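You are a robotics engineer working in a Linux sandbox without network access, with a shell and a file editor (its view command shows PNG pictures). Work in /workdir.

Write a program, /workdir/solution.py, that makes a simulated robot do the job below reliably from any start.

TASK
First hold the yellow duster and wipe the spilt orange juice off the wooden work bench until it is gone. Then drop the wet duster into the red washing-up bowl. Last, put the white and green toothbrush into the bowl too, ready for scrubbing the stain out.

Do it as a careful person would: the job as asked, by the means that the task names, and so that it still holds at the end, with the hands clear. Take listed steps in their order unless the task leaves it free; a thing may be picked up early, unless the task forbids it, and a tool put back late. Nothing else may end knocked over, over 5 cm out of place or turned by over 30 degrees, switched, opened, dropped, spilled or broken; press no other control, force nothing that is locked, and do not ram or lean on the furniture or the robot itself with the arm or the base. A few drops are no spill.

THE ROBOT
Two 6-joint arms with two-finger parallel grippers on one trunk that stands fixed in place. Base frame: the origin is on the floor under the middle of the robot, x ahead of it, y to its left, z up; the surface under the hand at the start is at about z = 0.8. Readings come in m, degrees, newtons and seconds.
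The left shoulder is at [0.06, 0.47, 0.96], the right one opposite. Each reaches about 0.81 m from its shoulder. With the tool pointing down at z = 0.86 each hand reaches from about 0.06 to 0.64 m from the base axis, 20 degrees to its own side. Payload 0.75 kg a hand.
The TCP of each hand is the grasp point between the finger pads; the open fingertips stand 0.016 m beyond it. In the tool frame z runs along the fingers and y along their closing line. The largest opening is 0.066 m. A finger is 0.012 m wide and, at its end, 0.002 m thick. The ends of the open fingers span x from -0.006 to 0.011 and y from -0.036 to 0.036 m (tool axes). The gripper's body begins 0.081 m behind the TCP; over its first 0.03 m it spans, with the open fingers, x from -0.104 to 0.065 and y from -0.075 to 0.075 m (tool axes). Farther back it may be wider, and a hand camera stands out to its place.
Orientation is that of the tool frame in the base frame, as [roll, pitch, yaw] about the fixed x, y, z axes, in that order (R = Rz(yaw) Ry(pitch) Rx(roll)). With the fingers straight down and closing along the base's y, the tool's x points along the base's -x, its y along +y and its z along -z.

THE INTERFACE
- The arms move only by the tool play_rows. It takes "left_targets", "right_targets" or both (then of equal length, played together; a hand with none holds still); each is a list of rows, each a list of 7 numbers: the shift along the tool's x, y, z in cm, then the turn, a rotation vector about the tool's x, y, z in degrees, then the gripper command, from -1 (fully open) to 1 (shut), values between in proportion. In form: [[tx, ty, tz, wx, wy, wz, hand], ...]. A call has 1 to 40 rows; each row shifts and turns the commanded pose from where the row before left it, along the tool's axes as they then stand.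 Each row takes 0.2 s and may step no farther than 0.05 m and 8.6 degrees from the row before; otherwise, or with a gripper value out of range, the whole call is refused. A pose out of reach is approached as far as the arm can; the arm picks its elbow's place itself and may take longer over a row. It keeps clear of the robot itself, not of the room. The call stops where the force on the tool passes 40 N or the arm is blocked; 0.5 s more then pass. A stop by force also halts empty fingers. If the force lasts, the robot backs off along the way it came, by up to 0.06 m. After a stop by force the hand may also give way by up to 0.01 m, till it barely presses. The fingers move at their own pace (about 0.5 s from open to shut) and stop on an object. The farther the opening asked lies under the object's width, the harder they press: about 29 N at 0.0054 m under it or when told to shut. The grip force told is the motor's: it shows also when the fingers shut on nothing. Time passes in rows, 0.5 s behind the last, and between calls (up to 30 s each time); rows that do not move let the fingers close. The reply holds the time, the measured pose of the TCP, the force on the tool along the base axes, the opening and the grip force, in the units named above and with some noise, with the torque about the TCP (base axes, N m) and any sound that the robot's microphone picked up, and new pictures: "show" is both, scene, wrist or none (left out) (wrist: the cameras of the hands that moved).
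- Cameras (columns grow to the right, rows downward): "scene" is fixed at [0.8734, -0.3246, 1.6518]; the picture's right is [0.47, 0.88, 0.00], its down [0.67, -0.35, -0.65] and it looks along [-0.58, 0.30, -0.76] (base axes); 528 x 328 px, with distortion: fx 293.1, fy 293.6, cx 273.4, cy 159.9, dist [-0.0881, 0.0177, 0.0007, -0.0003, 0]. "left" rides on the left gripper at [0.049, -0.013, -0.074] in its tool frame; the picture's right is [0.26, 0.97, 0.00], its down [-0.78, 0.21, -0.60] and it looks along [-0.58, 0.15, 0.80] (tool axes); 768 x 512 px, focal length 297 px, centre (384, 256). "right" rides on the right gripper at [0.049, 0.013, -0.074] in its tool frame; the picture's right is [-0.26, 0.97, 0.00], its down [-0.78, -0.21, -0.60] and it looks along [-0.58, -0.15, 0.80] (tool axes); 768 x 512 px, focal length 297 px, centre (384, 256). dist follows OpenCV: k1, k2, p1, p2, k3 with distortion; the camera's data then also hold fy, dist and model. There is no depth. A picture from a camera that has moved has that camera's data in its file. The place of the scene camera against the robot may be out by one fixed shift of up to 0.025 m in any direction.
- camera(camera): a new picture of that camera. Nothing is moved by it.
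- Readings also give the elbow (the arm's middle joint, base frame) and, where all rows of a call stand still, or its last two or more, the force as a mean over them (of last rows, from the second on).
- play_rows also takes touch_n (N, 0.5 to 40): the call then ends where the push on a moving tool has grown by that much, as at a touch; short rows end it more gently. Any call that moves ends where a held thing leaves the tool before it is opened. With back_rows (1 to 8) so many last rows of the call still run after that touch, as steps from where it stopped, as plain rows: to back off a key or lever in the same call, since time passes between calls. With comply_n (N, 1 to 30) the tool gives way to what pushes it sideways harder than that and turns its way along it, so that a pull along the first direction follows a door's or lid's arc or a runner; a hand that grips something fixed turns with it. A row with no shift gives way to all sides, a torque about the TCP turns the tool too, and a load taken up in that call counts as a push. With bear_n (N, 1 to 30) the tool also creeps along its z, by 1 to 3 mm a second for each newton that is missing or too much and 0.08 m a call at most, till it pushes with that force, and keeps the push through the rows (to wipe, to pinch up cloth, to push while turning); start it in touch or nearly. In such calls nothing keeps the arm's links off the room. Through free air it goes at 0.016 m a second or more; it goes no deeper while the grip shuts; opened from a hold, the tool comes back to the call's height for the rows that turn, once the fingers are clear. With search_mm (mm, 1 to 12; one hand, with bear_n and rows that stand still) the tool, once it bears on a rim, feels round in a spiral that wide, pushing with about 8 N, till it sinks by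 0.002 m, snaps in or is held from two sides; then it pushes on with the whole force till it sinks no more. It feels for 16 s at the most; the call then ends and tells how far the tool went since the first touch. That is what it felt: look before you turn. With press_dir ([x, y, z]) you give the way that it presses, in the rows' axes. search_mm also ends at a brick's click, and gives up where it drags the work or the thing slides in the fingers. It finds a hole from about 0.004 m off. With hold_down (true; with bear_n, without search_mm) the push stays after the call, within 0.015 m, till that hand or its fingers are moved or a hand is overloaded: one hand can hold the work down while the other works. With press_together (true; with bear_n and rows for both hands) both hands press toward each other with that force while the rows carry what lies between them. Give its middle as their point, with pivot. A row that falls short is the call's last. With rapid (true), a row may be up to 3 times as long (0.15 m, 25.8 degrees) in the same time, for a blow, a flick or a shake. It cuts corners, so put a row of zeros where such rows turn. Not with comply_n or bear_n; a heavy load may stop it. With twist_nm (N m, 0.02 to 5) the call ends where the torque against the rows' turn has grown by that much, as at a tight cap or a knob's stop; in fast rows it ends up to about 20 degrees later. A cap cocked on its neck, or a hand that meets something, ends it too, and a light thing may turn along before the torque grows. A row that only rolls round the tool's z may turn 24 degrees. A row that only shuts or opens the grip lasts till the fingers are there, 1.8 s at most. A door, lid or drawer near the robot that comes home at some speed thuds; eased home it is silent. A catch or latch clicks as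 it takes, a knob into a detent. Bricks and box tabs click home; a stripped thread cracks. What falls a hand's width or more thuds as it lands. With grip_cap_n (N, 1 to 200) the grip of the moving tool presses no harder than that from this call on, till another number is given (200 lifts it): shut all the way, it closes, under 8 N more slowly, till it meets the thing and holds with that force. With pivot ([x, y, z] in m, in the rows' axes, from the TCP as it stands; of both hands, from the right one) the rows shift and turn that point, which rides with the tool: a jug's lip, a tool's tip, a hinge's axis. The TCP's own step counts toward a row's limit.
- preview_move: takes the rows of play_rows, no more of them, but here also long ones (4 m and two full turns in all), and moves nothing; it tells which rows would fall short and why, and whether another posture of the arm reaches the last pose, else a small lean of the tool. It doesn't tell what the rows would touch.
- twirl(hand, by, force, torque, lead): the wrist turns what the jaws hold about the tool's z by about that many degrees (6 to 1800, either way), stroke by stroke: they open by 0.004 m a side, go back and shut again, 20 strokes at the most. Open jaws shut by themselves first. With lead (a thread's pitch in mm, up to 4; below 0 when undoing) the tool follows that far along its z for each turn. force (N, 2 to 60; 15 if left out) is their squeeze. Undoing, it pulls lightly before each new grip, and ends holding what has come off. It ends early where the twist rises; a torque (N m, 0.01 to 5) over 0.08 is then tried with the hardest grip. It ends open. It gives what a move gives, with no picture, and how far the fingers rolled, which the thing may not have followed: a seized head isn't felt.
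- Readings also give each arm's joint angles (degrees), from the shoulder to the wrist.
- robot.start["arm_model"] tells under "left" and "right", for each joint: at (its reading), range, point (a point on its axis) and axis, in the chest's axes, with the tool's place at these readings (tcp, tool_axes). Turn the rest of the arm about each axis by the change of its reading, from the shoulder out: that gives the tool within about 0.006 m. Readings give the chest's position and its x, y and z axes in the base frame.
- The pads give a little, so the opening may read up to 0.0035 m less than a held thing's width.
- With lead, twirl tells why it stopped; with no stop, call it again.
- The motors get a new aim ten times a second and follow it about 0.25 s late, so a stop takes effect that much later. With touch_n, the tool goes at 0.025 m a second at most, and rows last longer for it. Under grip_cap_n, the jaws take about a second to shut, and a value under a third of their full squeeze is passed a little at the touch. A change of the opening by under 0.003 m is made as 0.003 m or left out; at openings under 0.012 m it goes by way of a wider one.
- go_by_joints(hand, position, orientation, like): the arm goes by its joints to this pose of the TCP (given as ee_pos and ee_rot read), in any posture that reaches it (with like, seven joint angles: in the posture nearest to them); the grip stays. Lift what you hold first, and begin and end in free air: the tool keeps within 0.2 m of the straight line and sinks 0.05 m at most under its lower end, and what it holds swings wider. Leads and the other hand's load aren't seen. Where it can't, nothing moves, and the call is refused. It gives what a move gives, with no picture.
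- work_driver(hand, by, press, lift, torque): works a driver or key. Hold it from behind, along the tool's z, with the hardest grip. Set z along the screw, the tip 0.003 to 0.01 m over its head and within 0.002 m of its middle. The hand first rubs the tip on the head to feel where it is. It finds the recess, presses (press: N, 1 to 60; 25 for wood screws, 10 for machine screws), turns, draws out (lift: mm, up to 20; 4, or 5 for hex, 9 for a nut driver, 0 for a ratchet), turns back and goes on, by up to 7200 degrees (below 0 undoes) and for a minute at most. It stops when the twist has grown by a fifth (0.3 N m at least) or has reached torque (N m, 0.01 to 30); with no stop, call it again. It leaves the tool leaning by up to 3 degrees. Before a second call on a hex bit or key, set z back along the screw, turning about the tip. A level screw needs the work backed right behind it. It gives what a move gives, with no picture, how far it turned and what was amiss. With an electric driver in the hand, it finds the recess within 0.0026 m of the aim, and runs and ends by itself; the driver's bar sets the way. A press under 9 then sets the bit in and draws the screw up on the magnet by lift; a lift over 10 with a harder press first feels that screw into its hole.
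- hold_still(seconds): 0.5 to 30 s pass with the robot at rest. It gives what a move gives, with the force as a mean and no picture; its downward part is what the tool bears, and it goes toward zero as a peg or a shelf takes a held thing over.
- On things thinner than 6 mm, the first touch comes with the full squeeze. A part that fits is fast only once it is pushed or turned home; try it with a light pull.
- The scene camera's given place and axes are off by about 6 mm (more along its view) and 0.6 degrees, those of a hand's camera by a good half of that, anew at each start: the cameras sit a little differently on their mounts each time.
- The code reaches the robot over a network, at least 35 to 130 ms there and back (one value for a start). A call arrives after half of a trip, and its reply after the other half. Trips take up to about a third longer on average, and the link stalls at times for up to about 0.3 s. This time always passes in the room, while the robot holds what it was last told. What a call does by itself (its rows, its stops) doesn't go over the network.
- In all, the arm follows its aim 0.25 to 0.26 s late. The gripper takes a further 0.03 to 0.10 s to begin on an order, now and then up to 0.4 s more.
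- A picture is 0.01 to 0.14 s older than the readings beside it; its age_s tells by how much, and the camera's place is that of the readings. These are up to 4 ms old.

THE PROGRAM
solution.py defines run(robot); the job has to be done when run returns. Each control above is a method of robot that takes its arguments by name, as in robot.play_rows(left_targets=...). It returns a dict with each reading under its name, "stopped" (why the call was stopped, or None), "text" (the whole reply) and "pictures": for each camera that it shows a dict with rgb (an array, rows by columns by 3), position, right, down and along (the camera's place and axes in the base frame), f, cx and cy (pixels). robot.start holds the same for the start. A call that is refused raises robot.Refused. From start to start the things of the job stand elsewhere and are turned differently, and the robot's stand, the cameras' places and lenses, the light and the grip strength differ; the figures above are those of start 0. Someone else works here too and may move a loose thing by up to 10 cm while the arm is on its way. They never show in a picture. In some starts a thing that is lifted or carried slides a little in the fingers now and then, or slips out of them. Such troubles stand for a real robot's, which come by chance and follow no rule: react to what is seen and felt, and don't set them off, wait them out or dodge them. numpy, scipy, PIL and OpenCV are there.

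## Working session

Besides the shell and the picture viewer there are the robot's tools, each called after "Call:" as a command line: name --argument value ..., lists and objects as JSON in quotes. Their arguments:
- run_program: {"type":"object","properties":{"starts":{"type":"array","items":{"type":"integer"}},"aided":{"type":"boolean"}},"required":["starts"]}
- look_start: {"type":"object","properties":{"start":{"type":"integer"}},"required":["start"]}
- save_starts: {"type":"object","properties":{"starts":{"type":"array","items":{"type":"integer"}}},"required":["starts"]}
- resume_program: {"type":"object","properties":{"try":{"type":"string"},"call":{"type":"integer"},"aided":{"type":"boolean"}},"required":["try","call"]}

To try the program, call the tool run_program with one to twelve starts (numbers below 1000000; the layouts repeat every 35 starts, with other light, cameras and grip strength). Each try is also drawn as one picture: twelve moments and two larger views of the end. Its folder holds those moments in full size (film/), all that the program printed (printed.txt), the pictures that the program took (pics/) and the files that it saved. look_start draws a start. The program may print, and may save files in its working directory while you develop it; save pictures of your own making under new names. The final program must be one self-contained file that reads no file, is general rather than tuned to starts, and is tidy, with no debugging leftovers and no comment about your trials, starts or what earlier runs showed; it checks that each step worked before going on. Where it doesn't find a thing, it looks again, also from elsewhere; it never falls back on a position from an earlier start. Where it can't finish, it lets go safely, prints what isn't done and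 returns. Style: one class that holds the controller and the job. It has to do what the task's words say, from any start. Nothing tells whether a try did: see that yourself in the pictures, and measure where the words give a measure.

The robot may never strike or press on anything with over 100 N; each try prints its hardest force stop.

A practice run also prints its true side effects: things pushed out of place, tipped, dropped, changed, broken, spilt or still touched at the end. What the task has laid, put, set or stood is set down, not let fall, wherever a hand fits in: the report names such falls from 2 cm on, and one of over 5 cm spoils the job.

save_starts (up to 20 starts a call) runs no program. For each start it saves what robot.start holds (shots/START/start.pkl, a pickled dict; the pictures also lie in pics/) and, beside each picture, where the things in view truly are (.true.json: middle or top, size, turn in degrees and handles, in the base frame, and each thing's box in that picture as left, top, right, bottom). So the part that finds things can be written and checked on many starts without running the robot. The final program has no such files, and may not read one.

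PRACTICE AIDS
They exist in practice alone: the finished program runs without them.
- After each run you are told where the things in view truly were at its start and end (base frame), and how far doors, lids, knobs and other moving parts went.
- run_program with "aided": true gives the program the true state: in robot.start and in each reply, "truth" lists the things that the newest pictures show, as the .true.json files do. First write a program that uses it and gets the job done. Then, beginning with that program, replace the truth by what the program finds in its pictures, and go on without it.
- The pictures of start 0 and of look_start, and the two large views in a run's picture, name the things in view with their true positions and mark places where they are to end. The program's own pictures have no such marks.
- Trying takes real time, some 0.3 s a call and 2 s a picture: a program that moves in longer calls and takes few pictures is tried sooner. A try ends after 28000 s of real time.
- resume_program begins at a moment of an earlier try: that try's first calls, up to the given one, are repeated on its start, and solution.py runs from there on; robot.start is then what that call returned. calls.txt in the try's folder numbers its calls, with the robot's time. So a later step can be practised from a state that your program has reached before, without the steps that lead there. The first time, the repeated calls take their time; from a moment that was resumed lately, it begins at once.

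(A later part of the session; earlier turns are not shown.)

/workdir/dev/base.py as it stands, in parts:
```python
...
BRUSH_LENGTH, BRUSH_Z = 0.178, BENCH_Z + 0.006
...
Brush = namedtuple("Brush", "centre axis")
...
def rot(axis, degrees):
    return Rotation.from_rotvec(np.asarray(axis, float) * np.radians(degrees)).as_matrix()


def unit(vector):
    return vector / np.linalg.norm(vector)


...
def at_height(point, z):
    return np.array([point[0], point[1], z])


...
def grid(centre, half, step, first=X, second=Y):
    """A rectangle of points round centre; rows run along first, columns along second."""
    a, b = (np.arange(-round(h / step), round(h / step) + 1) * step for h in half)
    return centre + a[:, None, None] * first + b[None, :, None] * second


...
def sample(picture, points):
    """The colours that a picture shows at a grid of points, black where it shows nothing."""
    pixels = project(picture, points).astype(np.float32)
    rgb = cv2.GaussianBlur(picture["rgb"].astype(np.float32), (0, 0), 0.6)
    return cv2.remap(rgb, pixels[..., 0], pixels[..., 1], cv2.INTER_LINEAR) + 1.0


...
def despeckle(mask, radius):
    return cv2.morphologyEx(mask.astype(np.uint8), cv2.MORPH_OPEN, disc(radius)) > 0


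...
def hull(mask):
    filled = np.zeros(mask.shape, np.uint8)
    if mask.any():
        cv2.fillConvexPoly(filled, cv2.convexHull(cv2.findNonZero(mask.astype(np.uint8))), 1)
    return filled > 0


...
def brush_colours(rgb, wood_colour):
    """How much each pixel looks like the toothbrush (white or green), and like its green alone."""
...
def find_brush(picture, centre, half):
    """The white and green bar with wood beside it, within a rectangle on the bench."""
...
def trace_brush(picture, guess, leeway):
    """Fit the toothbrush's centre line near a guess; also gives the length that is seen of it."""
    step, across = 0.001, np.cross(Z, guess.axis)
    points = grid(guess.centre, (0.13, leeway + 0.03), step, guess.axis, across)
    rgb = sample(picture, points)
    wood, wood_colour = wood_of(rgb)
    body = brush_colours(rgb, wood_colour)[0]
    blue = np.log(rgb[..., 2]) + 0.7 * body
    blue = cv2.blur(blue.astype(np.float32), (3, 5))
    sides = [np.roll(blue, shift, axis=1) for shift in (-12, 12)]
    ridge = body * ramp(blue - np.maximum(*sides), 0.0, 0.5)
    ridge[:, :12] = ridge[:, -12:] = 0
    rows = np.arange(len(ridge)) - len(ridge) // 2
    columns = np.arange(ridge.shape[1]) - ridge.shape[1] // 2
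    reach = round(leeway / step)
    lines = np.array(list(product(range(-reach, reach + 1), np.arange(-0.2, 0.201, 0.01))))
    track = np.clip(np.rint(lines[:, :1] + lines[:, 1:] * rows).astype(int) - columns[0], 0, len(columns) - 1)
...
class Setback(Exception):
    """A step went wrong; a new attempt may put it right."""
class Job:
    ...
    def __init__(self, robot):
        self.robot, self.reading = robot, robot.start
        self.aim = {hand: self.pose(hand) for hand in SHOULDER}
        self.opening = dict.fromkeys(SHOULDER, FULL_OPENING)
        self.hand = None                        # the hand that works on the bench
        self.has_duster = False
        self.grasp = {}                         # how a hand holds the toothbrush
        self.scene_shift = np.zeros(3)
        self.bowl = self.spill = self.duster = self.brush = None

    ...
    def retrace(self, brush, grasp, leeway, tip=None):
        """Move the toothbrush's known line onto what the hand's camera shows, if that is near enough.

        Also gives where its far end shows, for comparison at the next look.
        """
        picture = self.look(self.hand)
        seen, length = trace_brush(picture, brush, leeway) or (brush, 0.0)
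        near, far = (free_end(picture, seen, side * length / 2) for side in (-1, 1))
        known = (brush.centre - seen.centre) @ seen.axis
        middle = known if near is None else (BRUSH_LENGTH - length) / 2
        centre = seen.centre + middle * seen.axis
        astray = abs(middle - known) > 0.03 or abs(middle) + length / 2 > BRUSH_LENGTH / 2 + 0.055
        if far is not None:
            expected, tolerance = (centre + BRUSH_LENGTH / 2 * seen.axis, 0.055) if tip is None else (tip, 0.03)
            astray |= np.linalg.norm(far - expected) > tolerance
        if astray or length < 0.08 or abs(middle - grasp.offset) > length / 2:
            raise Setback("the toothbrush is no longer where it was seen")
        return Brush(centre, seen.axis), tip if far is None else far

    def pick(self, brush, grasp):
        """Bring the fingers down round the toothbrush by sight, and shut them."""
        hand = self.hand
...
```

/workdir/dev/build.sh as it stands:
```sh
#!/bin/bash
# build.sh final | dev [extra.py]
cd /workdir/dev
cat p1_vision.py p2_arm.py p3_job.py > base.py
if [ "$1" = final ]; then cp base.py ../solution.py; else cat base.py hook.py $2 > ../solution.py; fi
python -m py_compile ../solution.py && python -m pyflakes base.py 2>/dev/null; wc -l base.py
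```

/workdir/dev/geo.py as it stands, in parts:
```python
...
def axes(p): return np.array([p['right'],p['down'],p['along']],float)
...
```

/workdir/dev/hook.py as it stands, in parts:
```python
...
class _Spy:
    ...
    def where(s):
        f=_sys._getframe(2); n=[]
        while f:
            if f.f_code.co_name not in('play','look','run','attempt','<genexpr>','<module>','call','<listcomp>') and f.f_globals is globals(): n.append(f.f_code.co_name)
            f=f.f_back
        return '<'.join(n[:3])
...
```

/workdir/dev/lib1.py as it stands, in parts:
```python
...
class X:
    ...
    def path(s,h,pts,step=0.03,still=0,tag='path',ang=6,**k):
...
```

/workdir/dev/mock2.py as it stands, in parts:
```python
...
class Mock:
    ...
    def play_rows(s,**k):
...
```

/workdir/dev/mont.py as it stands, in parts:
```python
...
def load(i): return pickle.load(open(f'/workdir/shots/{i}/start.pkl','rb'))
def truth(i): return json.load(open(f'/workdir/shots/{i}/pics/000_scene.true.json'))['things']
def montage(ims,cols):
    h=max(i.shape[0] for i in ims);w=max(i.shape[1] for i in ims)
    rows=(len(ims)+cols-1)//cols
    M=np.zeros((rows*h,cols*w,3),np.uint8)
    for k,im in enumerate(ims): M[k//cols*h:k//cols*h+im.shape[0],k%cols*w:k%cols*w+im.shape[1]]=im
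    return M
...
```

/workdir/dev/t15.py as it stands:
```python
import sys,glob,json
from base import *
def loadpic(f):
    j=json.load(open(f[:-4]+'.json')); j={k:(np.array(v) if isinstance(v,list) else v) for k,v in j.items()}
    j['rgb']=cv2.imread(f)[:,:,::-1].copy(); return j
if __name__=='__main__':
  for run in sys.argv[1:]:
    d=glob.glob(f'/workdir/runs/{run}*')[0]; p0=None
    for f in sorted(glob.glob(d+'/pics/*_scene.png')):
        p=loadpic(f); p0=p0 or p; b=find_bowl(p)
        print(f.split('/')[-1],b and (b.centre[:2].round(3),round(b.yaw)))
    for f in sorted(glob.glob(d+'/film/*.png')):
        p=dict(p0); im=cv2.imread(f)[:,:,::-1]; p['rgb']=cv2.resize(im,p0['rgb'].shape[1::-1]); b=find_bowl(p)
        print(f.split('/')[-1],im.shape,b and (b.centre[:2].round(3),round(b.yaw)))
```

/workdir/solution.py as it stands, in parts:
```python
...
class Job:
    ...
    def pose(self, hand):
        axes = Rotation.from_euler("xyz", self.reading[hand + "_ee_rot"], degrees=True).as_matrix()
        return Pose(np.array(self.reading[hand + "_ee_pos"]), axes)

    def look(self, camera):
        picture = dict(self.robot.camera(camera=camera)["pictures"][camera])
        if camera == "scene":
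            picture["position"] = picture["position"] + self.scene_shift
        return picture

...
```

View /workdir/dev/s.png

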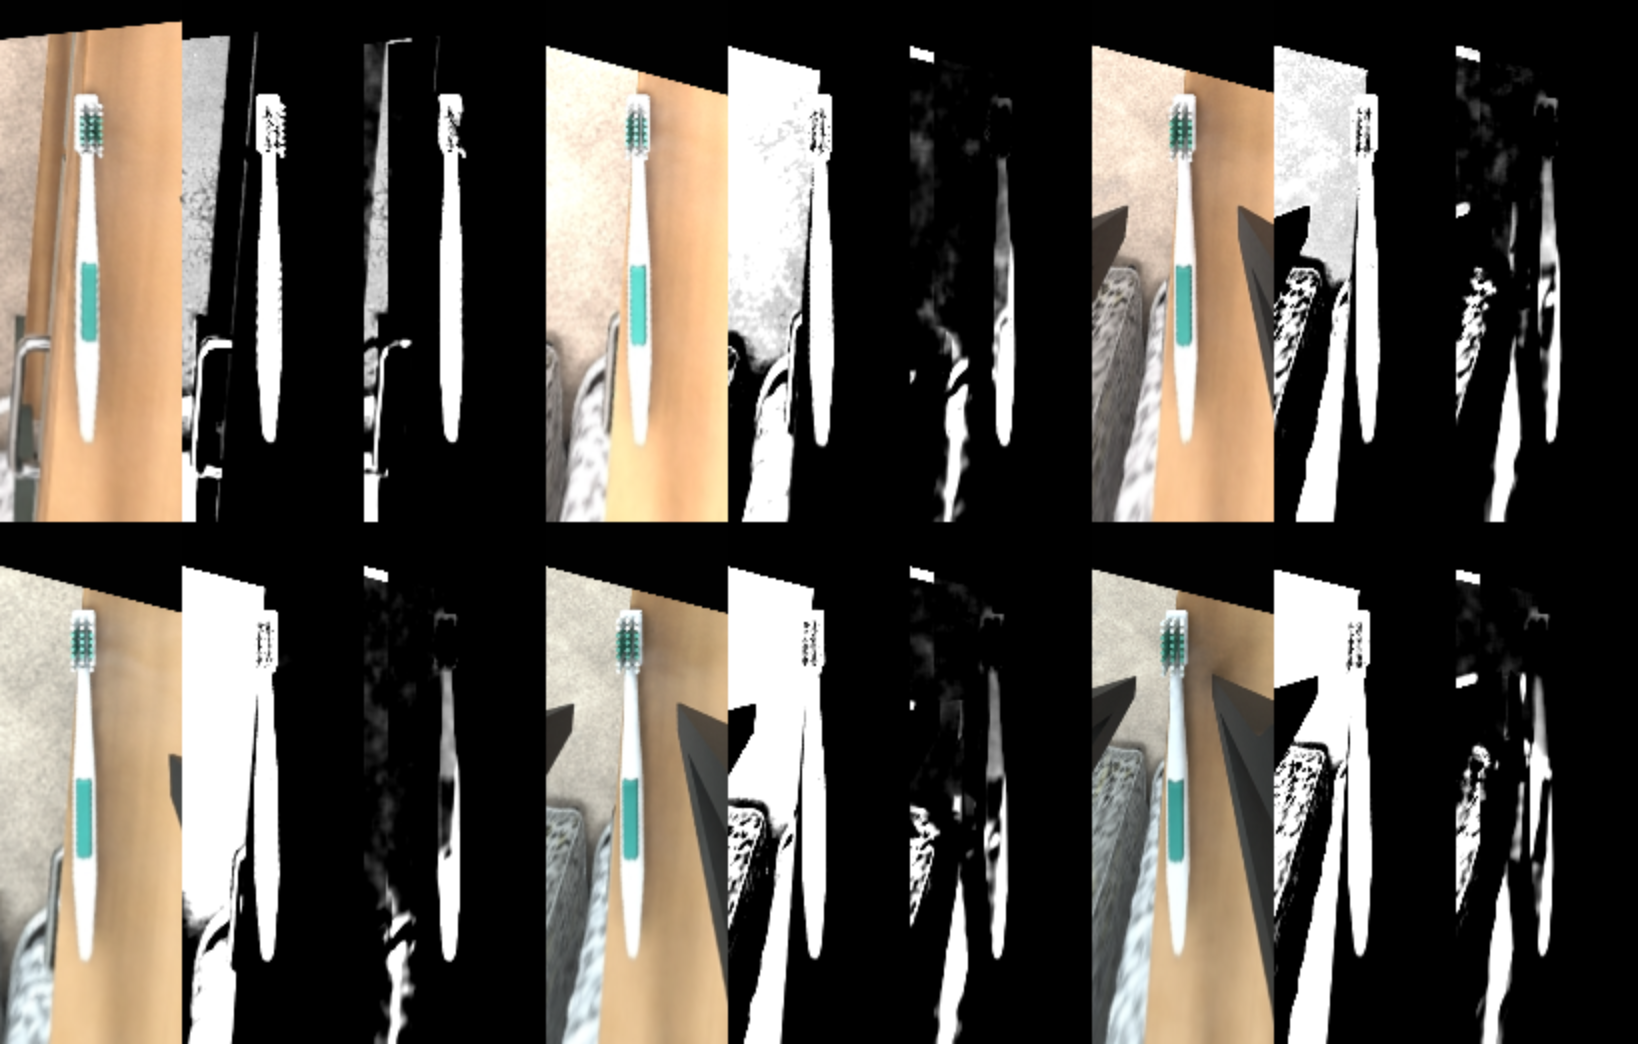

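```bash
cd /workdir/dev && grep -n "^def despeckle" -A6 p1_vision.py; grep -n "^def hull" -A9 p1_vision.py; grep -n "^def grow" -A4 p1_vision.py; grep -n "^def blobs" -A9 p1_vision.py
cp p1_vision.py p1_vision.v3; cp p3_job.py p3_job.v4; cp ../solution.py final_v3.py
python - <<'E'
s=open('p1_vision.py').read()
old='''    body = brush_colours(rgb, wood_colour)[0]
    blue = np.log(rgb[..., 2]) + 0.7 * body
'''
new='''    bench = hull(despeckle(wood, 1))        # the floor beyond its edge may be as pale as the handle
    body = brush_colours(rgb, wood_colour)[0] * bench
    blue = np.log(np.where(bench, rgb[..., 2], wood_colour[2])) + 0.7 * body
'''
assert s.count(old)==1; open('p1_vision.py','w').write(s.replace(old,new))
s=open('p3_job.py').read()
old='''        if astray or length < 0.08 or abs(middle - grasp.offset) > length / 2:
            raise Setback("the toothbrush is no longer where it was seen")
'''
new='''        if astray or length < 0.08 or abs(middle - grasp.offset) > length / 2:
            if self.vacated is not None and np.linalg.norm(self.vacated - brush.centre) < 0.02:
                return brush, tip       # it has been found there again, so this look misleads
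            self.vacated = brush.centre
            raise Setback("the toothbrush is no longer where it was seen")
'''
assert s.count(old)==1; s=s.replace(old,new)
old='''        self.scene_shift = np.zeros(3)
'''
new='''        self.vacated = None                     # the place that the toothbrush last seemed to have left
        self.scene_shift = np.zeros(3)
'''
assert s.count(old)==1; s=s.replace(old,new)
open('p3_job.py','w').write(s)
E
cat p1_vision.py p2_arm.py p3_job.py > base.py; python t23.py
```

```text
121:def despeckle(mask, radius):
122-    return cv2.morphologyEx(mask.astype(np.uint8), cv2.MORPH_OPEN, disc(radius)) > 0
123-
124-
125-def blobs(mask, gap=0):
126-    """The connected parts of a mask, largest first; parts under two gaps apart count as one."""
127-    labels, count = ndimage.label(grow(mask, gap))
132:def hull(mask):
133-    filled = np.zeros(mask.shape, np.uint8)
134-    if mask.any():
135-        cv2.fillConvexPoly(filled, cv2.convexHull(cv2.findNonZero(mask.astype(np.uint8))), 1)
136-    return filled > 0
137-
138-
139-def warmth(rgb):
140-    """Saturation toward the warm colours, and their hue from 0 (red) to 1 (yellow)."""
141-    r, g, b = np.moveaxis(rgb, -1, 0)
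117:def grow(mask, radius):
118-    return cv2.dilate(mask.astype(np.uint8), disc(radius)) > 0
119-
120-
121-def despeckle(mask, radius):
125:def blobs(mask, gap=0):
126-    """The connected parts of a mask, largest first; parts under two gaps apart count as one."""
127-    labels, count = ndimage.label(grow(mask, gap))
128-    sizes = np.bincount(labels[mask], minlength=count + 1)[1:]
129-    return [mask & (labels == k + 1) for k in np.argsort(-sizes)[:8]]
130-
131-
132-def hull(mask):
133-    filled = np.zeros(mask.shape, np.uint8)
134-    if mask.any():
029_start1286 082 [ 0.6435 -0.247 ] 0.2
   084 len 0.174 near False far [ 0.731 -0.244] known -0.001 centre [ 0.6435 -0.2438] -0.2
   086 len 0.173 near False far [ 0.731 -0.244] known -0.0 centre [ 0.6435 -0.2437] -0.3
029_start1286 097 [ 0.6435 -0.2469] 0.3
   100 len 0.174 near False far [ 0.731 -0.244] known -0.001 centre [ 0.6435 -0.2439] -0.3
   102 len 0.173 near False far [ 0.731 -0.244] known -0.0 centre [ 0.6435 -0.2436] -0.4
029_start1286 112 [ 0.6435 -0.2467] 0.2
   114 len 0.175 near False far [ 0.731 -0.245] known -0.0 centre [ 0.6435 -0.2441] -0.3
   117 len 0.173 near False far [ 0.731 -0.244] known -0.0 centre [ 0.6435 -0.2436] -0.4
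028_start1216 080 [ 0.64   -0.2527] 0.6
   083 len 0.175 near False far [ 0.729 -0.248] known -0.001 centre [ 0.64   -0.2481] -0.1
   085 len 0.173 near False far [ 0.727 -0.248] known -0.0 centre [ 0.64   -0.2475] -0.2
028_start1216 093 [ 0.6255 -0.2536] 1.3
   095 len 0.176 near True far [ 0.728 -0.25 ] known -0.015 centre [ 0.6414 -0.2495] -0.2
   097 len 0.174 near False far [ 0.726 -0.249] known 0.002 centre [ 0.6414 -0.2483] -0.3
   104 len 0.172 near False far [ 0.725 -0.248] known 0.002 centre [ 0.6414 -0.2477] -0.4
```

```bash
cd /workdir/dev && cat > t25.py <<'E'
import sys,glob,json,pickle,os
import base, final_v3 as old
from base import *
from t15 import loadpic
from mont import truth
T={i:{t['name']:t for t in truth(i)}['old toothbrush'] for i in range(35)}
part=int(sys.argv[1]); out=[]
dirs=[d for d in sorted(glob.glob('/workdir/runs/0*_start*')) if int(os.path.basename(d)[:3])>=12][part::2]
for d in dirs:
    t=T[int(d.split('start')[1])%35]; g=Brush(at_height(t['centre'],BRUSH_Z),rot(Z,t['yaw'])@X)
    for f in sorted(glob.glob(d+'/pics/*_right.png')+glob.glob(d+'/pics/*_left.png')):
        j=json.load(open(f[:-4]+'.json')); v=g.centre-np.array(j['position'])
        if np.linalg.norm(v)>0.25 or unit(v)@np.array(j['along'])<0.6: continue
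        p=loadpic(f)
        a=old.trace_brush(p,g,0.03); b=base.trace_brush(p,g,0.03)
        conv=lambda r: r and (r[0].centre,r[0].axis,r[1])
        out.append((f,tuple(g),conv(a),conv(b)))
pickle.dump(out,open(f'reg{part}.pkl','wb'))
E
python t25.py 0 & python t25.py 1; wait
cat > t26.py <<'E'
import pickle
from base import *
from t15 import loadpic
from mont import montage
R=sum((pickle.load(open(f'reg{k}.pkl','rb')) for k in (0,1)),[])
ok=lambda r: r is not None and r[2]>=0.08
diff=[]
for f,g,a,b in R:
    if ok(a)!=ok(b): diff.append((f,g,a,b))
    elif ok(a):
        lat=abs((a[0]-b[0])@np.cross(Z,b[1])); ang=abs(np.degrees(np.cross(a[1],b[1])[2]))
        if lat>0.002 or ang>2 or b[2]<a[2]-0.015: diff.append((f,g,a,b))
print(len(R),'pictures; both find',sum(ok(a) and ok(b) for _,_,a,b in R),'only old',sum(ok(a) and not ok(b) for _,_,a,b in R),'only new',sum(ok(b) and not ok(a) for _,_,a,b in R),'differ',len(diff))
ims=[]
for f,g,a,b in diff[:60]:
    g=Brush(*g); p=loadpic(f); across=np.cross(Z,g.axis)
    pts=grid(g.centre,(0.13,0.06),0.001,g.axis,across); im=np.ascontiguousarray(sample(p,pts)[...,::-1].clip(0,255).astype(np.uint8))
    for r,c in ((a,(0,0,255)),(b,(255,0,0))):
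        if ok(r):
            e=[(r[0]+s*r[2]/2*r[1]-g.centre) for s in(-1,1)]; e=[(int(60+1000*x@across),int(130+1000*x@g.axis)) for x in e]
            cv2.line(im,*e,c,1)
    cv2.putText(im,f.split('start')[1].replace('/pics/','/')[:8],(2,12),0,0.4,(0,255,0),1); ims.append(im)
cv2.imwrite('s.png',montage(ims,15))
E
python t26.py
```

```text
655 pictures; both find 570 only old 0 only new 5 differ 42
```

View /workdir/dev/s.png

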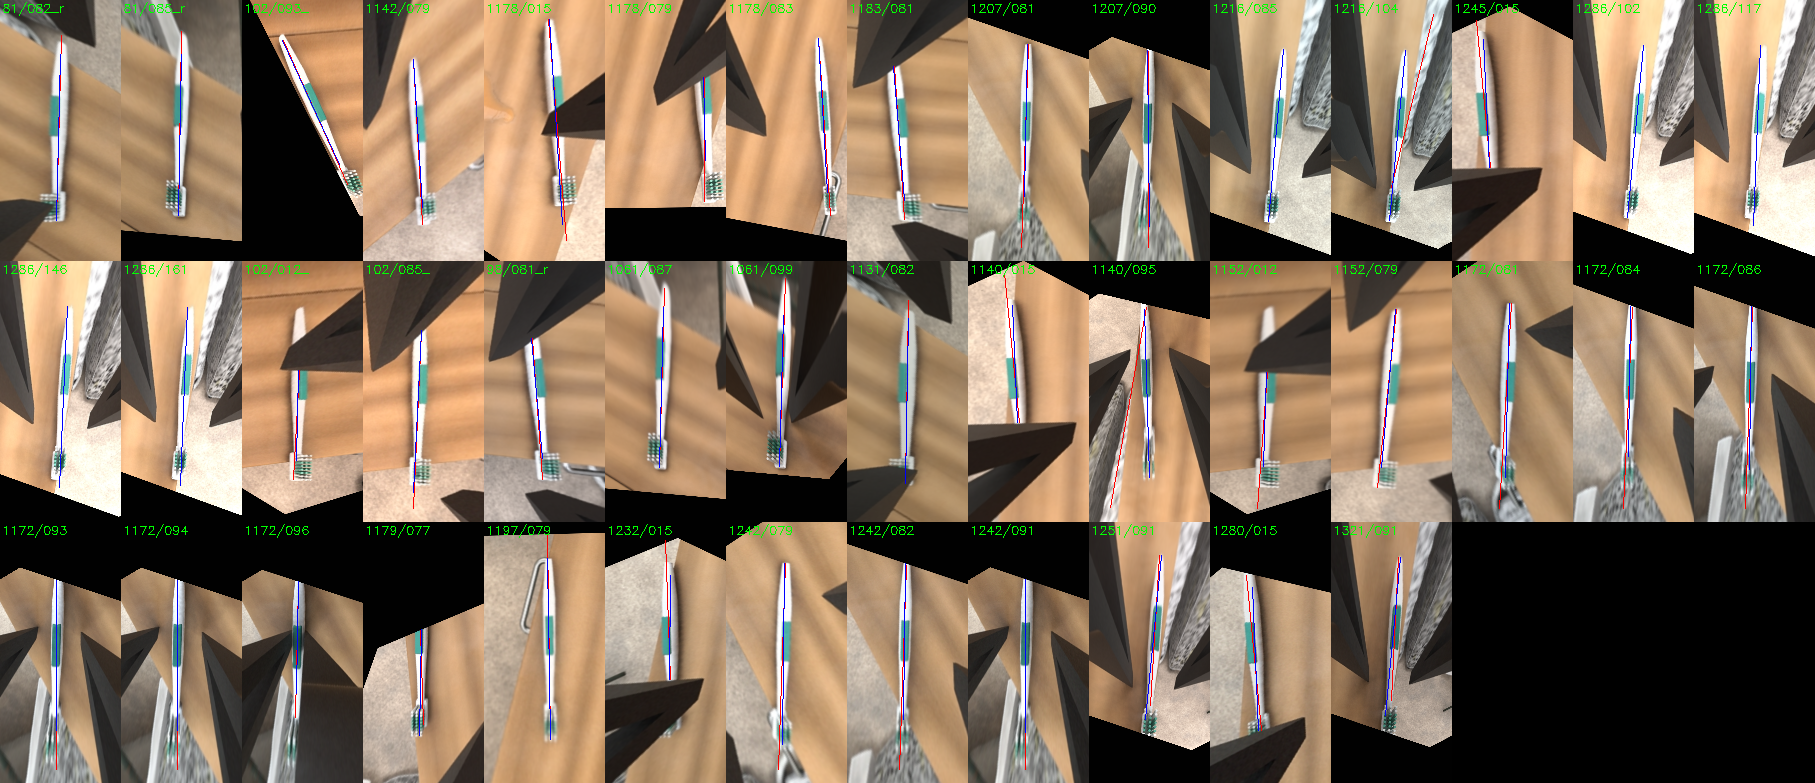

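```bash
cd /workdir/dev && cat > t27.py <<'E'
import glob,os,sys,base, final_v3 as old
from base import *
from mont import truth,load
E={'old':[],'new':[]}
S=sorted(int(os.path.basename(d)) for d in glob.glob('/workdir/shots/*'))
for i in S:
    T={t['name']:t for t in truth(i)}
    if 'old toothbrush' not in T: continue
    t=T['old toothbrush']; st=load(i); c=np.array([0.52,T['washing up bowl']['centre'][1],0.8])
    for cam in ('scene','right'):
        r={}
        for n,m in (('old',old),('new',base)):
            b=m.find_brush(st['pictures'][cam],c,(0.38,0.56)); r[n]=np.linalg.norm((b.centre-t['centre'])[:2]) if b else np.nan; E[n].append(r[n])
        if np.isnan(r['old'])!=np.isnan(r['new']) or abs(r['old']-r['new'])>0.015: print(i,cam,{k:round(float(v),3) for k,v in r.items()})
for n,e in E.items(): e=np.array(e); print(n,len(e),'found',np.isfinite(e).sum(),'median',np.nanmedian(e).round(3),'over 8cm',(e>0.08).sum())
E
python t27.py; ./build.sh final && md5sum ../solution.py && awk 'length>120' ../solution.py | wc -l; python mock.py 26 6 25
```

```text
26 scene {'old': nan, 'new': 0.022}
old 80 found 78 median 0.022 over 8cm 0
new 80 found 79 median 0.022 over 8cm 0
1252 base.py
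d1ff84ab972252e37687a425dd4de78b  ../solution.py
0
26 0.03lay hh0.029 0.106 0.126 1.4 0.036 
6 0.029lay hh0.028 0.101 0.126 2.3 0.047 
25 0.027wipe hh9.000 0.106 0.126 1.4 0.027 
```

Call:
run_program --starts '[1356,1277,1236,1257,1247,1248,1391,1315,1253,1250,1254,1237]'

```text
start 1356: the program ran to its end; ended at 173 s after 113 calls; force stops 0; side effects: none; picture: runs/030_start1356/film.png
truly, at the start (base frame, m): yellow duster middle [0.291, -0.093, 0.814], its own corners [[0.394, -0.061, 0.802], [0.368, -0.13, 0.81], [0.176, -0.159, 0.788], [0.276, 0.003, 0.801]], 32% lying open; washing up bowl middle [0.397, 0.164, 0.875], turned -2.0 degrees; old toothbrush middle [0.645, -0.241, 0.808], turned -175.0 degrees; clothes peg middle [0.27, 0.41, 0.805], turned -111.0 degrees
truly, at the end (base frame, m): yellow duster middle [0.405, 0.188, 0.83], its own corners [[0.432, 0.137, 0.853], [0.371, 0.161, 0.806], [0.37, 0.099, 0.811], [0.426, 0.253, 0.809]], 22% lying open; washing up bowl middle [0.397, 0.164, 0.875], turned -2.0 degrees; old toothbrush middle [0.389, 0.137, 0.85], turned -37.0 degrees
truly, parts that move: left bench drawer slides from 0 (shut) to 320 (open) mm: 0 at the start, 0 to 0 on the way, 0 at the end; middle bench drawer slides from 0 (shut) to 320 (open) mm: 0 at the start, 0 to 0 on the way, 0 at the end
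Done: wipe up the juice
Done: drop the duster into the bowl
Done: put the toothbrush into the bowl

start 1277: the program ran to its end; ended at 173 s after 115 calls; force stops 0; side effects: none; picture: runs/030_start1277/film.png
truly, at the start (base frame, m): yellow duster middle [0.291, -0.143, 0.814], its own corners [[0.394, -0.111, 0.802], [0.368, -0.18, 0.81], [0.176, -0.209, 0.788], [0.276, -0.047, 0.801]], 32% lying open; washing up bowl middle [0.42, 0.12, 0.875], turned -90.0 degrees; old toothbrush middle [0.637, -0.265, 0.808], turned -29.0 degrees; clothes peg middle [0.27, 0.36, 0.805], turned -111.0 degrees
truly, at the end (base frame, m): yellow duster middle [0.423, 0.132, 0.823], its own corners [[0.441, 0.087, 0.821], [0.408, 0.162, 0.805], [0.389, 0.103, 0.805], [0.43, 0.223, 0.812]], 23% lying open; washing up bowl middle [0.42, 0.12, 0.875], turned -90.0 degrees; old toothbrush middle [0.392, 0.124, 0.852], turned 61.0 degrees
truly, parts that move: left bench drawer slides from 0 (shut) to 320 (open) mm: 0 at the start, 0 to 0 on the way, 0 at the end; middle bench drawer slides from 0 (shut) to 320 (open) mm: 0 at the start, 0 to 0 on the way, 0 at the end
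Done: wipe up the juice
Done: drop the duster into the bowl
Done: put the toothbrush into the bowl

start 1236: the program ran to its end; ended at 217 s after 142 calls; force stops 0; side effects: none; picture: runs/030_start1236/film.png
truly, at the start (base frame, m): yellow duster middle [0.341, -0.143, 0.814], its own corners [[0.444, -0.111, 0.802], [0.418, -0.18, 0.81], [0.226, -0.209, 0.788], [0.326, -0.047, 0.801]], 32% lying open; washing up bowl middle [0.47, 0.12, 0.875], turned -90.0 degrees; old toothbrush middle [0.696, -0.232, 0.808], turned 124.0 degrees; clothes peg middle [0.32, 0.36, 0.805], turned -111.0 degrees; clothes peg middle [0.39, 0.356, 0.805], turned -103.0 degrees
truly, at the end (base frame, m): yellow duster middle [0.447, 0.125, 0.825], its own corners [[0.507, 0.117, 0.81], [0.468, 0.109, 0.809], [0.409, 0.102, 0.805], [0.402, 0.203, 0.808]], 19% lying open; washing up bowl middle [0.47, 0.12, 0.875], turned -90.0 degrees; old toothbrush middle [0.487, 0.13, 0.851], turned -61.0 degrees
truly, parts that move: left bench drawer slides from 0 (shut) to 320 (open) mm: 0 at the start, 0 to 0 on the way, 0 at the end; middle bench drawer slides from 0 (shut) to 320 (open) mm: 0 at the start, 0 to 0 on the way, 0 at the end
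Done: wipe up the juice
Done: drop the duster into the bowl
Setback: the fingers have missed the toothbrush
Done: put the toothbrush into the bowl

start 1257: the program ran to its end; ended at 182 s after 110 calls; force stops 0; side effects: none; picture: runs/030_start1257/film.png
truly, at the start (base frame, m): yellow duster middle [0.341, -0.143, 0.814], its own corners [[0.444, -0.111, 0.802], [0.418, -0.18, 0.81], [0.226, -0.209, 0.788], [0.326, -0.047, 0.801]], 32% lying open; washing up bowl middle [0.511, 0.107, 0.875], turned -179.0 degrees; old toothbrush middle [0.661, -0.231, 0.808], turned -97.0 degrees; clothes peg middle [0.32, 0.36, 0.805], turned -111.0 degrees; clothes peg middle [0.39, 0.356, 0.805], turned -103.0 degrees
truly, at the end (base frame, m): yellow duster middle [0.482, 0.121, 0.825], its own corners [[0.537, 0.086, 0.828], [0.503, 0.072, 0.807], [0.444, 0.073, 0.805], [0.409, 0.187, 0.809]], 20% lying open; washing up bowl middle [0.511, 0.107, 0.875], turned -179.0 degrees; old toothbrush middle [0.497, 0.095, 0.851], turned -2.0 degrees
truly, parts that move: left bench drawer slides from 0 (shut) to 320 (open) mm: 0 at the start, 0 to 0 on the way, 0 at the end; middle bench drawer slides from 0 (shut) to 320 (open) mm: 0 at the start, 0 to 0 on the way, 0 at the end
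Done: wipe up the juice
Done: drop the duster into the bowl
Done: put the toothbrush into the bowl

start 1247: the program ran to its end; ended at 174 s after 107 calls; force stops 0; side effects: none; picture: runs/030_start1247/film.png
truly, at the start (base frame, m): yellow duster middle [0.341, -0.143, 0.814], its own corners [[0.444, -0.111, 0.802], [0.418, -0.18, 0.81], [0.226, -0.209, 0.788], [0.326, -0.047, 0.801]], 32% lying open; washing up bowl middle [0.575, 0.13, 0.875], turned -177.0 degrees; old toothbrush middle [0.703, -0.246, 0.808], turned -127.0 degrees; clothes peg middle [0.32, 0.36, 0.805], turned -111.0 degrees; clothes peg middle [0.39, 0.356, 0.805], turned -103.0 degrees
truly, at the end (base frame, m): yellow duster middle [0.557, 0.093, 0.822], its own corners [[0.602, 0.054, 0.849], [0.564, 0.069, 0.812], [0.503, 0.006, 0.82], [0.562, 0.184, 0.807]], 28% lying open; washing up bowl middle [0.575, 0.13, 0.875], turned -177.0 degrees; old toothbrush middle [0.577, 0.106, 0.851], turned -5.0 degrees; clothes peg middle [0.32, 0.36, 0.805], turned -111.0 degrees
truly, parts that move: left bench drawer slides from 0 (shut) to 320 (open) mm: 0 at the start, 0 to 0 on the way, 0 at the end; middle bench drawer slides from 0 (shut) to 320 (open) mm: 0 at the start, 0 to 0 on the way, 0 at the end
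Done: wipe up the juice
Done: drop the duster into the bowl
Done: put the toothbrush into the bowl

start 1248: the program ran to its end; ended at 252 s after 182 calls; force stops 1, the hardest at 43 N; side effects: none; picture: runs/030_start1248/film.png
truly, at the start (base frame, m): yellow duster middle [0.291, -0.093, 0.814], its own corners [[0.394, -0.061, 0.802], [0.368, -0.13, 0.81], [0.176, -0.159, 0.788], [0.276, 0.003, 0.801]], 32% lying open; washing up bowl middle [0.42, 0.17, 0.875], turned -90.0 degrees; old toothbrush middle [0.525, -0.202, 0.808], turned -158.0 degrees; clothes peg middle [0.27, 0.41, 0.805], turned -111.0 degrees
truly, at the end (base frame, m): yellow duster middle [0.425, 0.151, 0.825], its own corners [[0.46, 0.131, 0.805], [0.421, 0.118, 0.805], [0.398, 0.045, 0.81], [0.431, 0.238, 0.811]], 24% lying open; washing up bowl middle [0.42, 0.17, 0.875], turned -90.0 degrees; old toothbrush middle [0.54, -0.231, 0.808], turned -169.0 degrees; clothes peg middle [0.27, 0.41, 0.805], turned -111.0 degrees
truly, parts that move: left bench drawer slides from 0 (shut) to 320 (open) mm: 0 at the start, 0 to 0 on the way, 0 at the end; middle bench drawer slides from 0 (shut) to 320 (open) mm: 0 at the start, 0 to 0 on the way, 0 at the end
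Done: wipe up the juice
Done: drop the duster into the bowl
Setback: the fingers have missed the toothbrush
Setback: the fingers have missed the toothbrush
Setback: the fingers have missed the toothbrush
Setback: the fingers have missed the toothbrush
Setback: the fingers have missed the toothbrush
Setback: the fingers have missed the toothbrush
NOT done: put the toothbrush into the bowl

start 1391: the program ran to its end; ended at 172 s after 110 calls; force stops 0; side effects: none; picture: runs/030_start1391/film.png
truly, at the start (base frame, m): yellow duster middle [0.291, -0.093, 0.814], its own corners [[0.394, -0.061, 0.802], [0.368, -0.13, 0.81], [0.176, -0.159, 0.788], [0.276, 0.003, 0.801]], 32% lying open; washing up bowl middle [0.397, 0.164, 0.875], turned -2.0 degrees; old toothbrush middle [0.645, -0.241, 0.808], turned -175.0 degrees; clothes peg middle [0.27, 0.41, 0.805], turned -111.0 degrees
truly, at the end (base frame, m): yellow duster middle [0.405, 0.162, 0.822], its own corners [[0.418, 0.146, 0.805], [0.417, 0.175, 0.813], [0.385, 0.129, 0.805], [0.373, 0.243, 0.808]], 18% lying open; washing up bowl middle [0.397, 0.164, 0.875], turned -2.0 degrees; old toothbrush middle [0.402, 0.126, 0.851], turned -40.0 degrees
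truly, parts that move: left bench drawer slides from 0 (shut) to 320 (open) mm: 0 at the start, 0 to 0 on the way, 0 at the end; middle bench drawer slides from 0 (shut) to 320 (open) mm: 0 at the start, 0 to 0 on the way, 0 at the end
Done: wipe up the juice
Done: drop the duster into the bowl
Done: put the toothbrush into the bowl

start 1315: the program ran to its end; ended at 149 s after 99 calls; force stops 0; side effects: none; picture: runs/030_start1315/film.png
truly, at the start (base frame, m): yellow duster middle [0.291, -0.193, 0.814], its own corners [[0.394, -0.161, 0.802], [0.368, -0.23, 0.81], [0.176, -0.259, 0.788], [0.276, -0.097, 0.801]], 32% lying open; washing up bowl middle [0.462, 0.06, 0.875], turned 2.0 degrees; old toothbrush middle [0.467, -0.333, 0.808], turned 9.0 degrees; clothes peg middle [0.34, 0.306, 0.805], turned -103.0 degrees; clothes peg middle [0.27, 0.31, 0.805], turned -111.0 degrees; clothes peg middle [0.41, 0.302, 0.805], turned -75.0 degrees
truly, at the end (base frame, m): yellow duster middle [0.453, 0.054, 0.823], its own corners [[0.476, 0.031, 0.805], [0.462, -0.01, 0.822], [0.364, -0.01, 0.805], [0.46, 0.162, 0.805]], 28% lying open; washing up bowl middle [0.462, 0.06, 0.875], turned 2.0 degrees; old toothbrush middle [0.451, 0.039, 0.853], turned 12.0 degrees; clothes peg middle [0.27, 0.31, 0.805], turned -111.0 degrees; clothes peg middle [0.34, 0.306, 0.805], turned -103.0 degrees; clothes peg middle [0.41, 0.302, 0.805], turned -75.0 degrees
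truly, parts that move: left bench drawer slides from 0 (shut) to 320 (open) mm: 0 at the start, 0 to 0 on the way, 0 at the end; middle bench drawer slides from 0 (shut) to 320 (open) mm: 0 at the start, 0 to 0 on the way, 0 at the end
Done: wipe up the juice
Done: drop the duster into the bowl
Done: put the toothbrush into the bowl

start 1253: the program ran to its end; ended at 221 s after 160 calls; force stops 0; side effects: none; picture: runs/030_start1253/film.png
truly, at the start (base frame, m): yellow duster middle [0.291, -0.093, 0.814], its own corners [[0.394, -0.061, 0.802], [0.368, -0.13, 0.81], [0.176, -0.159, 0.788], [0.276, 0.003, 0.801]], 32% lying open; washing up bowl middle [0.426, 0.182, 0.875], turned -1.0 degrees; old toothbrush middle [0.646, -0.181, 0.808], turned -80.0 degrees; clothes peg middle [0.34, 0.406, 0.805], turned -103.0 degrees; clothes peg middle [0.27, 0.41, 0.805], turned -111.0 degrees; clothes peg middle [0.41, 0.402, 0.805], turned -75.0 degrees
truly, at the end (base frame, m): yellow duster middle [0.399, 0.191, 0.822], its own corners [[0.467, 0.133, 0.827], [0.423, 0.154, 0.805], [0.296, 0.145, 0.817], [0.321, 0.221, 0.807]], 25% lying open; washing up bowl middle [0.426, 0.182, 0.875], turned -1.0 degrees; old toothbrush middle [0.398, 0.193, 0.851], turned 6.0 degrees; clothes peg middle [0.27, 0.41, 0.805], turned -111.0 degrees; clothes peg middle [0.34, 0.406, 0.805], turned -103.0 degrees; clothes peg middle [0.41, 0.402, 0.805], turned -75.0 degrees
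truly, parts that move: middle bench drawer slides from 0 (shut) to 320 (open) mm: 0 at the start, 0 to 0 on the way, 0 at the end; left bench drawer slides from 0 (shut) to 320 (open) mm: 0 at the start, 0 to 0 on the way, 0 at the end
Done: wipe up the juice
Done: drop the duster into the bowl
Setback: the toothbrush is no longer where it was seen
Done: put the toothbrush into the bowl

start 1250: the program ran to its end; ended at 176 s after 122 calls; force stops 0; side effects: none; picture: runs/030_start1250/film.png
truly, at the start (base frame, m): yellow duster middle [0.291, 0.507, 0.814], its own corners [[0.394, 0.539, 0.802], [0.368, 0.47, 0.81], [0.176, 0.441, 0.788], [0.276, 0.603, 0.801]], 32% lying open; washing up bowl middle [0.42, 0.77, 0.875], turned -90.0 degrees; old toothbrush middle [0.634, 0.498, 0.808], turned -75.0 degrees
truly, at the end (base frame, m): yellow duster middle [0.414, 0.793, 0.827], its own corners [[0.491, 0.807, 0.807], [0.439, 0.763, 0.806], [0.365, 0.725, 0.805], [0.358, 0.869, 0.805]], 20% lying open; washing up bowl middle [0.42, 0.77, 0.875], turned -90.0 degrees; old toothbrush middle [0.467, 0.504, 0.808], turned -119.0 degrees
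truly, parts that move: left bench drawer slides from 0 (shut) to 320 (open) mm: 0 at the start, 0 to 0 on the way, 0 at the end; middle bench drawer slides from 0 (shut) to 320 (open) mm: 0 at the start, 0 to 0 on the way, 0 at the end
Done: wipe up the juice
Done: drop the duster into the bowl
Setback: the toothbrush is no longer where it was seen
Setback: the hands can't meet
Setback: the hands can't meet
Setback: the hands can't meet
Setback: the hands can't meet
Setback: the hands can't meet
NOT done: put the toothbrush into the bowl

start 1254: the program ran to its end; ended at 169 s after 111 calls; force stops 0; side effects: none; picture: runs/030_start1254/film.png
truly, at the start (base frame, m): yellow duster middle [0.291, -0.143, 0.814], its own corners [[0.394, -0.111, 0.802], [0.368, -0.18, 0.81], [0.176, -0.209, 0.788], [0.276, -0.047, 0.801]], 32% lying open; washing up bowl middle [0.412, 0.131, 0.875], turned 0.0 degrees; old toothbrush middle [0.574, -0.252, 0.808], turned -177.0 degrees; clothes peg middle [0.27, 0.36, 0.805], turned -111.0 degrees
truly, at the end (base frame, m): yellow duster middle [0.424, 0.133, 0.823], its own corners [[0.496, 0.217, 0.818], [0.489, 0.115, 0.833], [0.398, 0.098, 0.805], [0.385, 0.218, 0.809]], 28% lying open; washing up bowl middle [0.412, 0.131, 0.875], turned 0.0 degrees; old toothbrush middle [0.402, 0.142, 0.85], turned 2.0 degrees
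truly, parts that move: left bench drawer slides from 0 (shut) to 320 (open) mm: 0 at the start, 0 to 0 on the way, 0 at the end; middle bench drawer slides from 0 (shut) to 320 (open) mm: 0 at the start, 0 to 0 on the way, 0 at the end
Done: wipe up the juice
Done: drop the duster into the bowl
Done: put the toothbrush into the bowl

start 1237: the program ran to its end; ended at 181 s after 114 calls; force stops 0; side effects: none; picture: runs/030_start1237/film.png
truly, at the start (base frame, m): yellow duster middle [0.291, -0.143, 0.814], its own corners [[0.394, -0.111, 0.802], [0.368, -0.18, 0.81], [0.176, -0.209, 0.788], [0.276, -0.047, 0.801]], 32% lying open; washing up bowl middle [0.42, 0.12, 0.875], turned -90.0 degrees; old toothbrush middle [0.653, -0.217, 0.808], turned 75.0 degrees; clothes peg middle [0.27, 0.36, 0.805], turned -111.0 degrees; clothes peg middle [0.34, 0.356, 0.805], turned -103.0 degrees; clothes peg middle [0.41, 0.352, 0.805], turned -75.0 degrees
truly, at the end (base frame, m): yellow duster middle [0.396, 0.169, 0.822], its own corners [[0.441, 0.18, 0.807], [0.394, 0.155, 0.805], [0.372, 0.11, 0.805], [0.334, 0.218, 0.805]], 21% lying open; washing up bowl middle [0.42, 0.12, 0.875], turned -90.0 degrees; old toothbrush middle [0.395, 0.121, 0.851], turned 61.0 degrees; clothes peg middle [0.27, 0.36, 0.805], turned -111.0 degrees; clothes peg middle [0.34, 0.356, 0.805], turned -103.0 degrees; clothes peg middle [0.41, 0.352, 0.805], turned -75.0 degrees
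truly, parts that move: middle bench drawer slides from 0 (shut) to 320 (open) mm: 0 at the start, 0 to 0 on the way, 0 at the end
Done: wipe up the juice
Done: drop the duster into the bowl
Done: put the toothbrush into the bowl
```

```bash
cd /workdir/dev && cat > t22.py <<'E'
import cv2,glob,json,sys
import numpy as np
from mont import montage
d=glob.glob(f'/workdir/runs/{sys.argv[1]}')[0]+'/pics/'
fs=[f for f in sorted(glob.glob(d+'*_right.png')+glob.glob(d+'*_left.png')) if int(f.split('/')[-1][:3])>int(sys.argv[2])][:int(sys.argv[3])]
ims=[]
for f in fs:
    im=cv2.resize(cv2.imread(f),(480,320),interpolation=cv2.INTER_AREA); n=f.split('/')[-1]
    cv2.putText(im,n,(3,18),0,0.6,(0,255,0),2); ims.append(im)
    print(n,json.load(open(f[:-4]+'.json'))['position'])
cv2.imwrite('s.png',montage(ims,4))
E
python t22.py '030*1248' 76 12; sed -n 62,105p ../runs/030_start1248/calls.txt | awk '{printf "%s:%s:%s ",$1,$2,substr($4,1,1)}'
```

```text
078_right.png [0.4382, -0.272, 1.0203]
081_right.png [0.422, -0.2581, 0.9377]
083_right.png [0.4293, -0.2488, 0.9041]
090_right.png [0.4433, -0.2389, 0.8717]
100_right.png [0.4353, -0.2743, 1.0295]
102_right.png [0.4211, -0.2585, 0.9507]
104_right.png [0.4305, -0.2496, 0.9162]
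111_right.png [0.4447, -0.2395, 0.8716]
122_right.png [0.4369, -0.2733, 1.0337]
124_right.png [0.423, -0.2585, 0.9538]
126_right.png [0.4312, -0.2482, 0.9192]
133_right.png [0.4439, -0.24, 0.8715]
62:105.2:c 63:105.6:c 64:109.7:p 65:109.8:c 66:111.9:p 67:112.0:c 68:113.1:p 69:113.2:c 70:114.0:p 71:115.1:p 72:116.7:p 73:118.3:p 74:119.1:p 75:119.2:c 76:125.1:p 77:125.9:p 78:126.9:p 79:128.0:p 80:129.8:p 81:129.9:c 82:130.3:c 83:132.4:p 84:132.5:c 85:134.5:p 86:134.6:c 87:135.7:p 88:135.8:c 89:136.8:p 90:137.8:p 91:139.4:p 92:141.1:p 93:141.9:p 94:142.0:c 95:147.8:p 96:148.7:p 97:149.7:p 98:150.6:p 99:151.7:p 100:153.5:p 101:153.6:c 102:153.9:c 103:156.0:p 104:156.1:c 105:158.2:p 
```

View /workdir/dev/s.png

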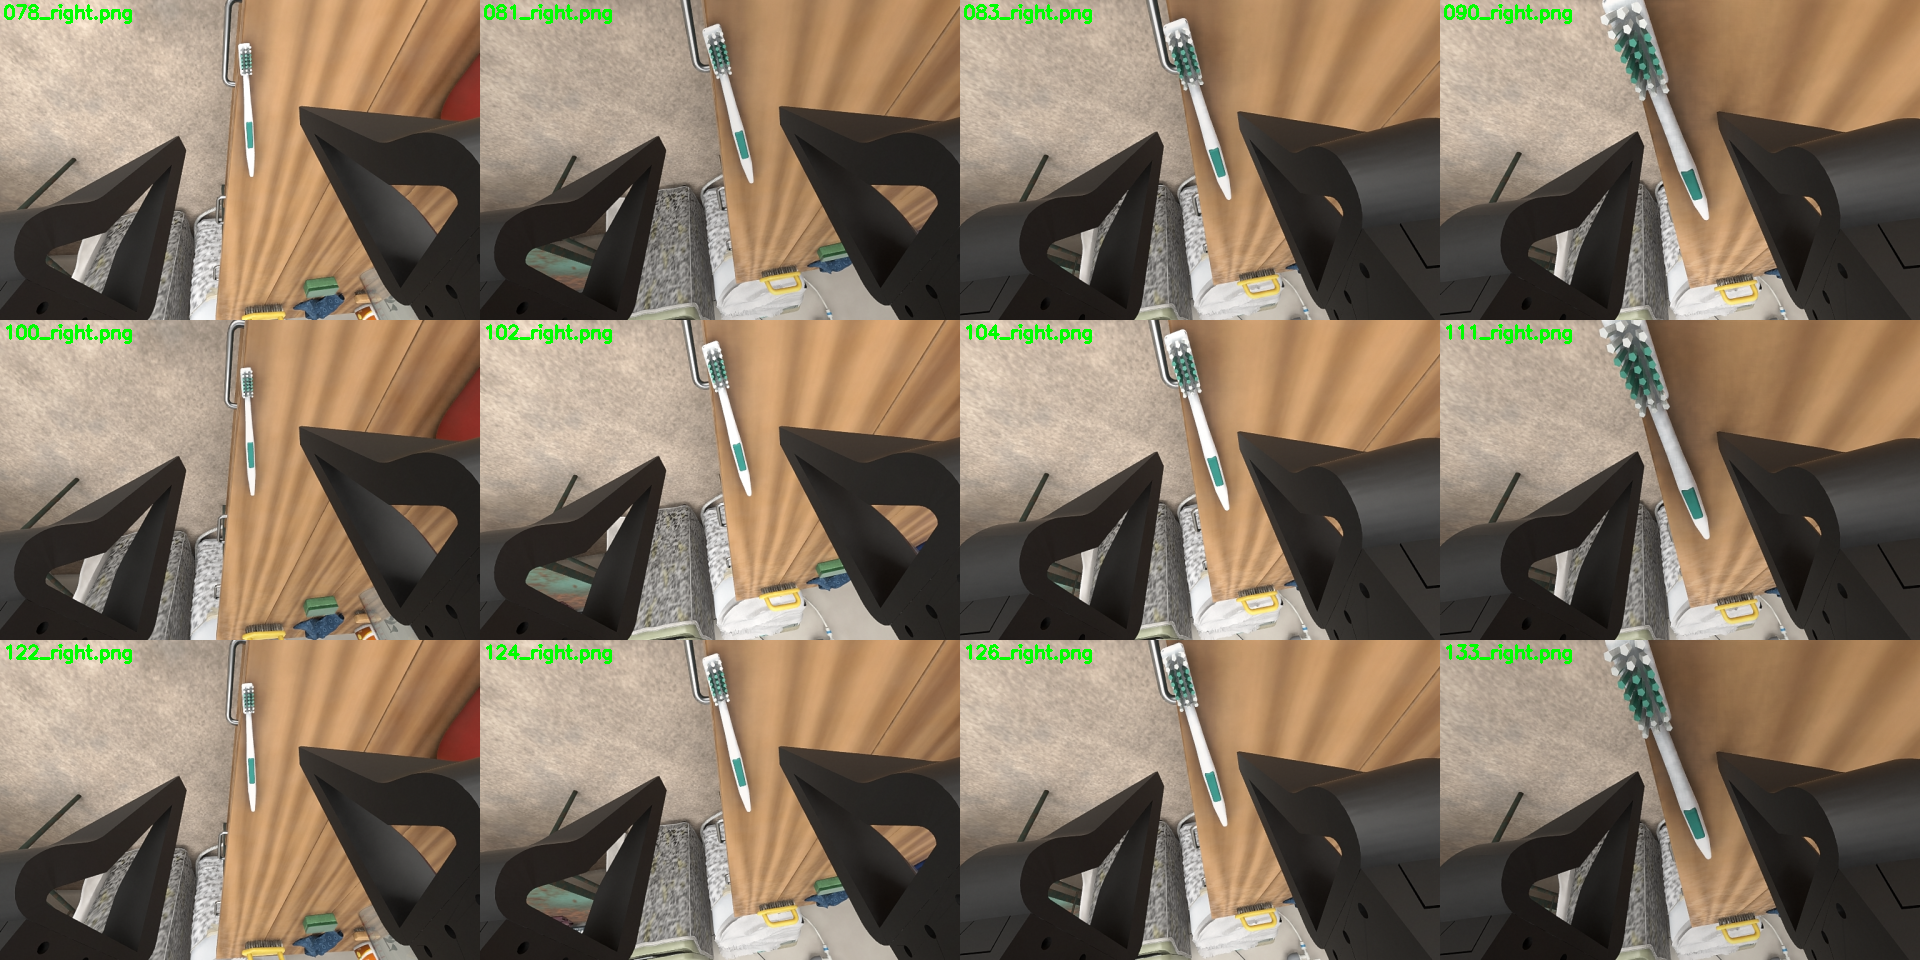

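```bash
cd /workdir/dev && cp ../solution.py final_v4.py && cat > dev8.py <<'E'

def _dev(job,spy):
    job.hand='right'; h='right'
    job.opening[h]=0.044
    p=job.pose(h); print('rot',job.reading['right_ee_rot'],'finger line',p.axes[:,1].round(3),'z',p.axes[:,2].round(3))
    r=spy.play_rows(right_targets=[[0,0,0,0,0,0,1]]*2); job.reading=r; print(r['text']); job.look(h); job.look('scene')
    r=spy.play_rows(right_targets=[[0,0,0,0,0,0,1]]*2); job.reading=r; print(r['text']); job.look(h)
E
./build.sh dev dev8.py
```

```text
1252 base.py
```

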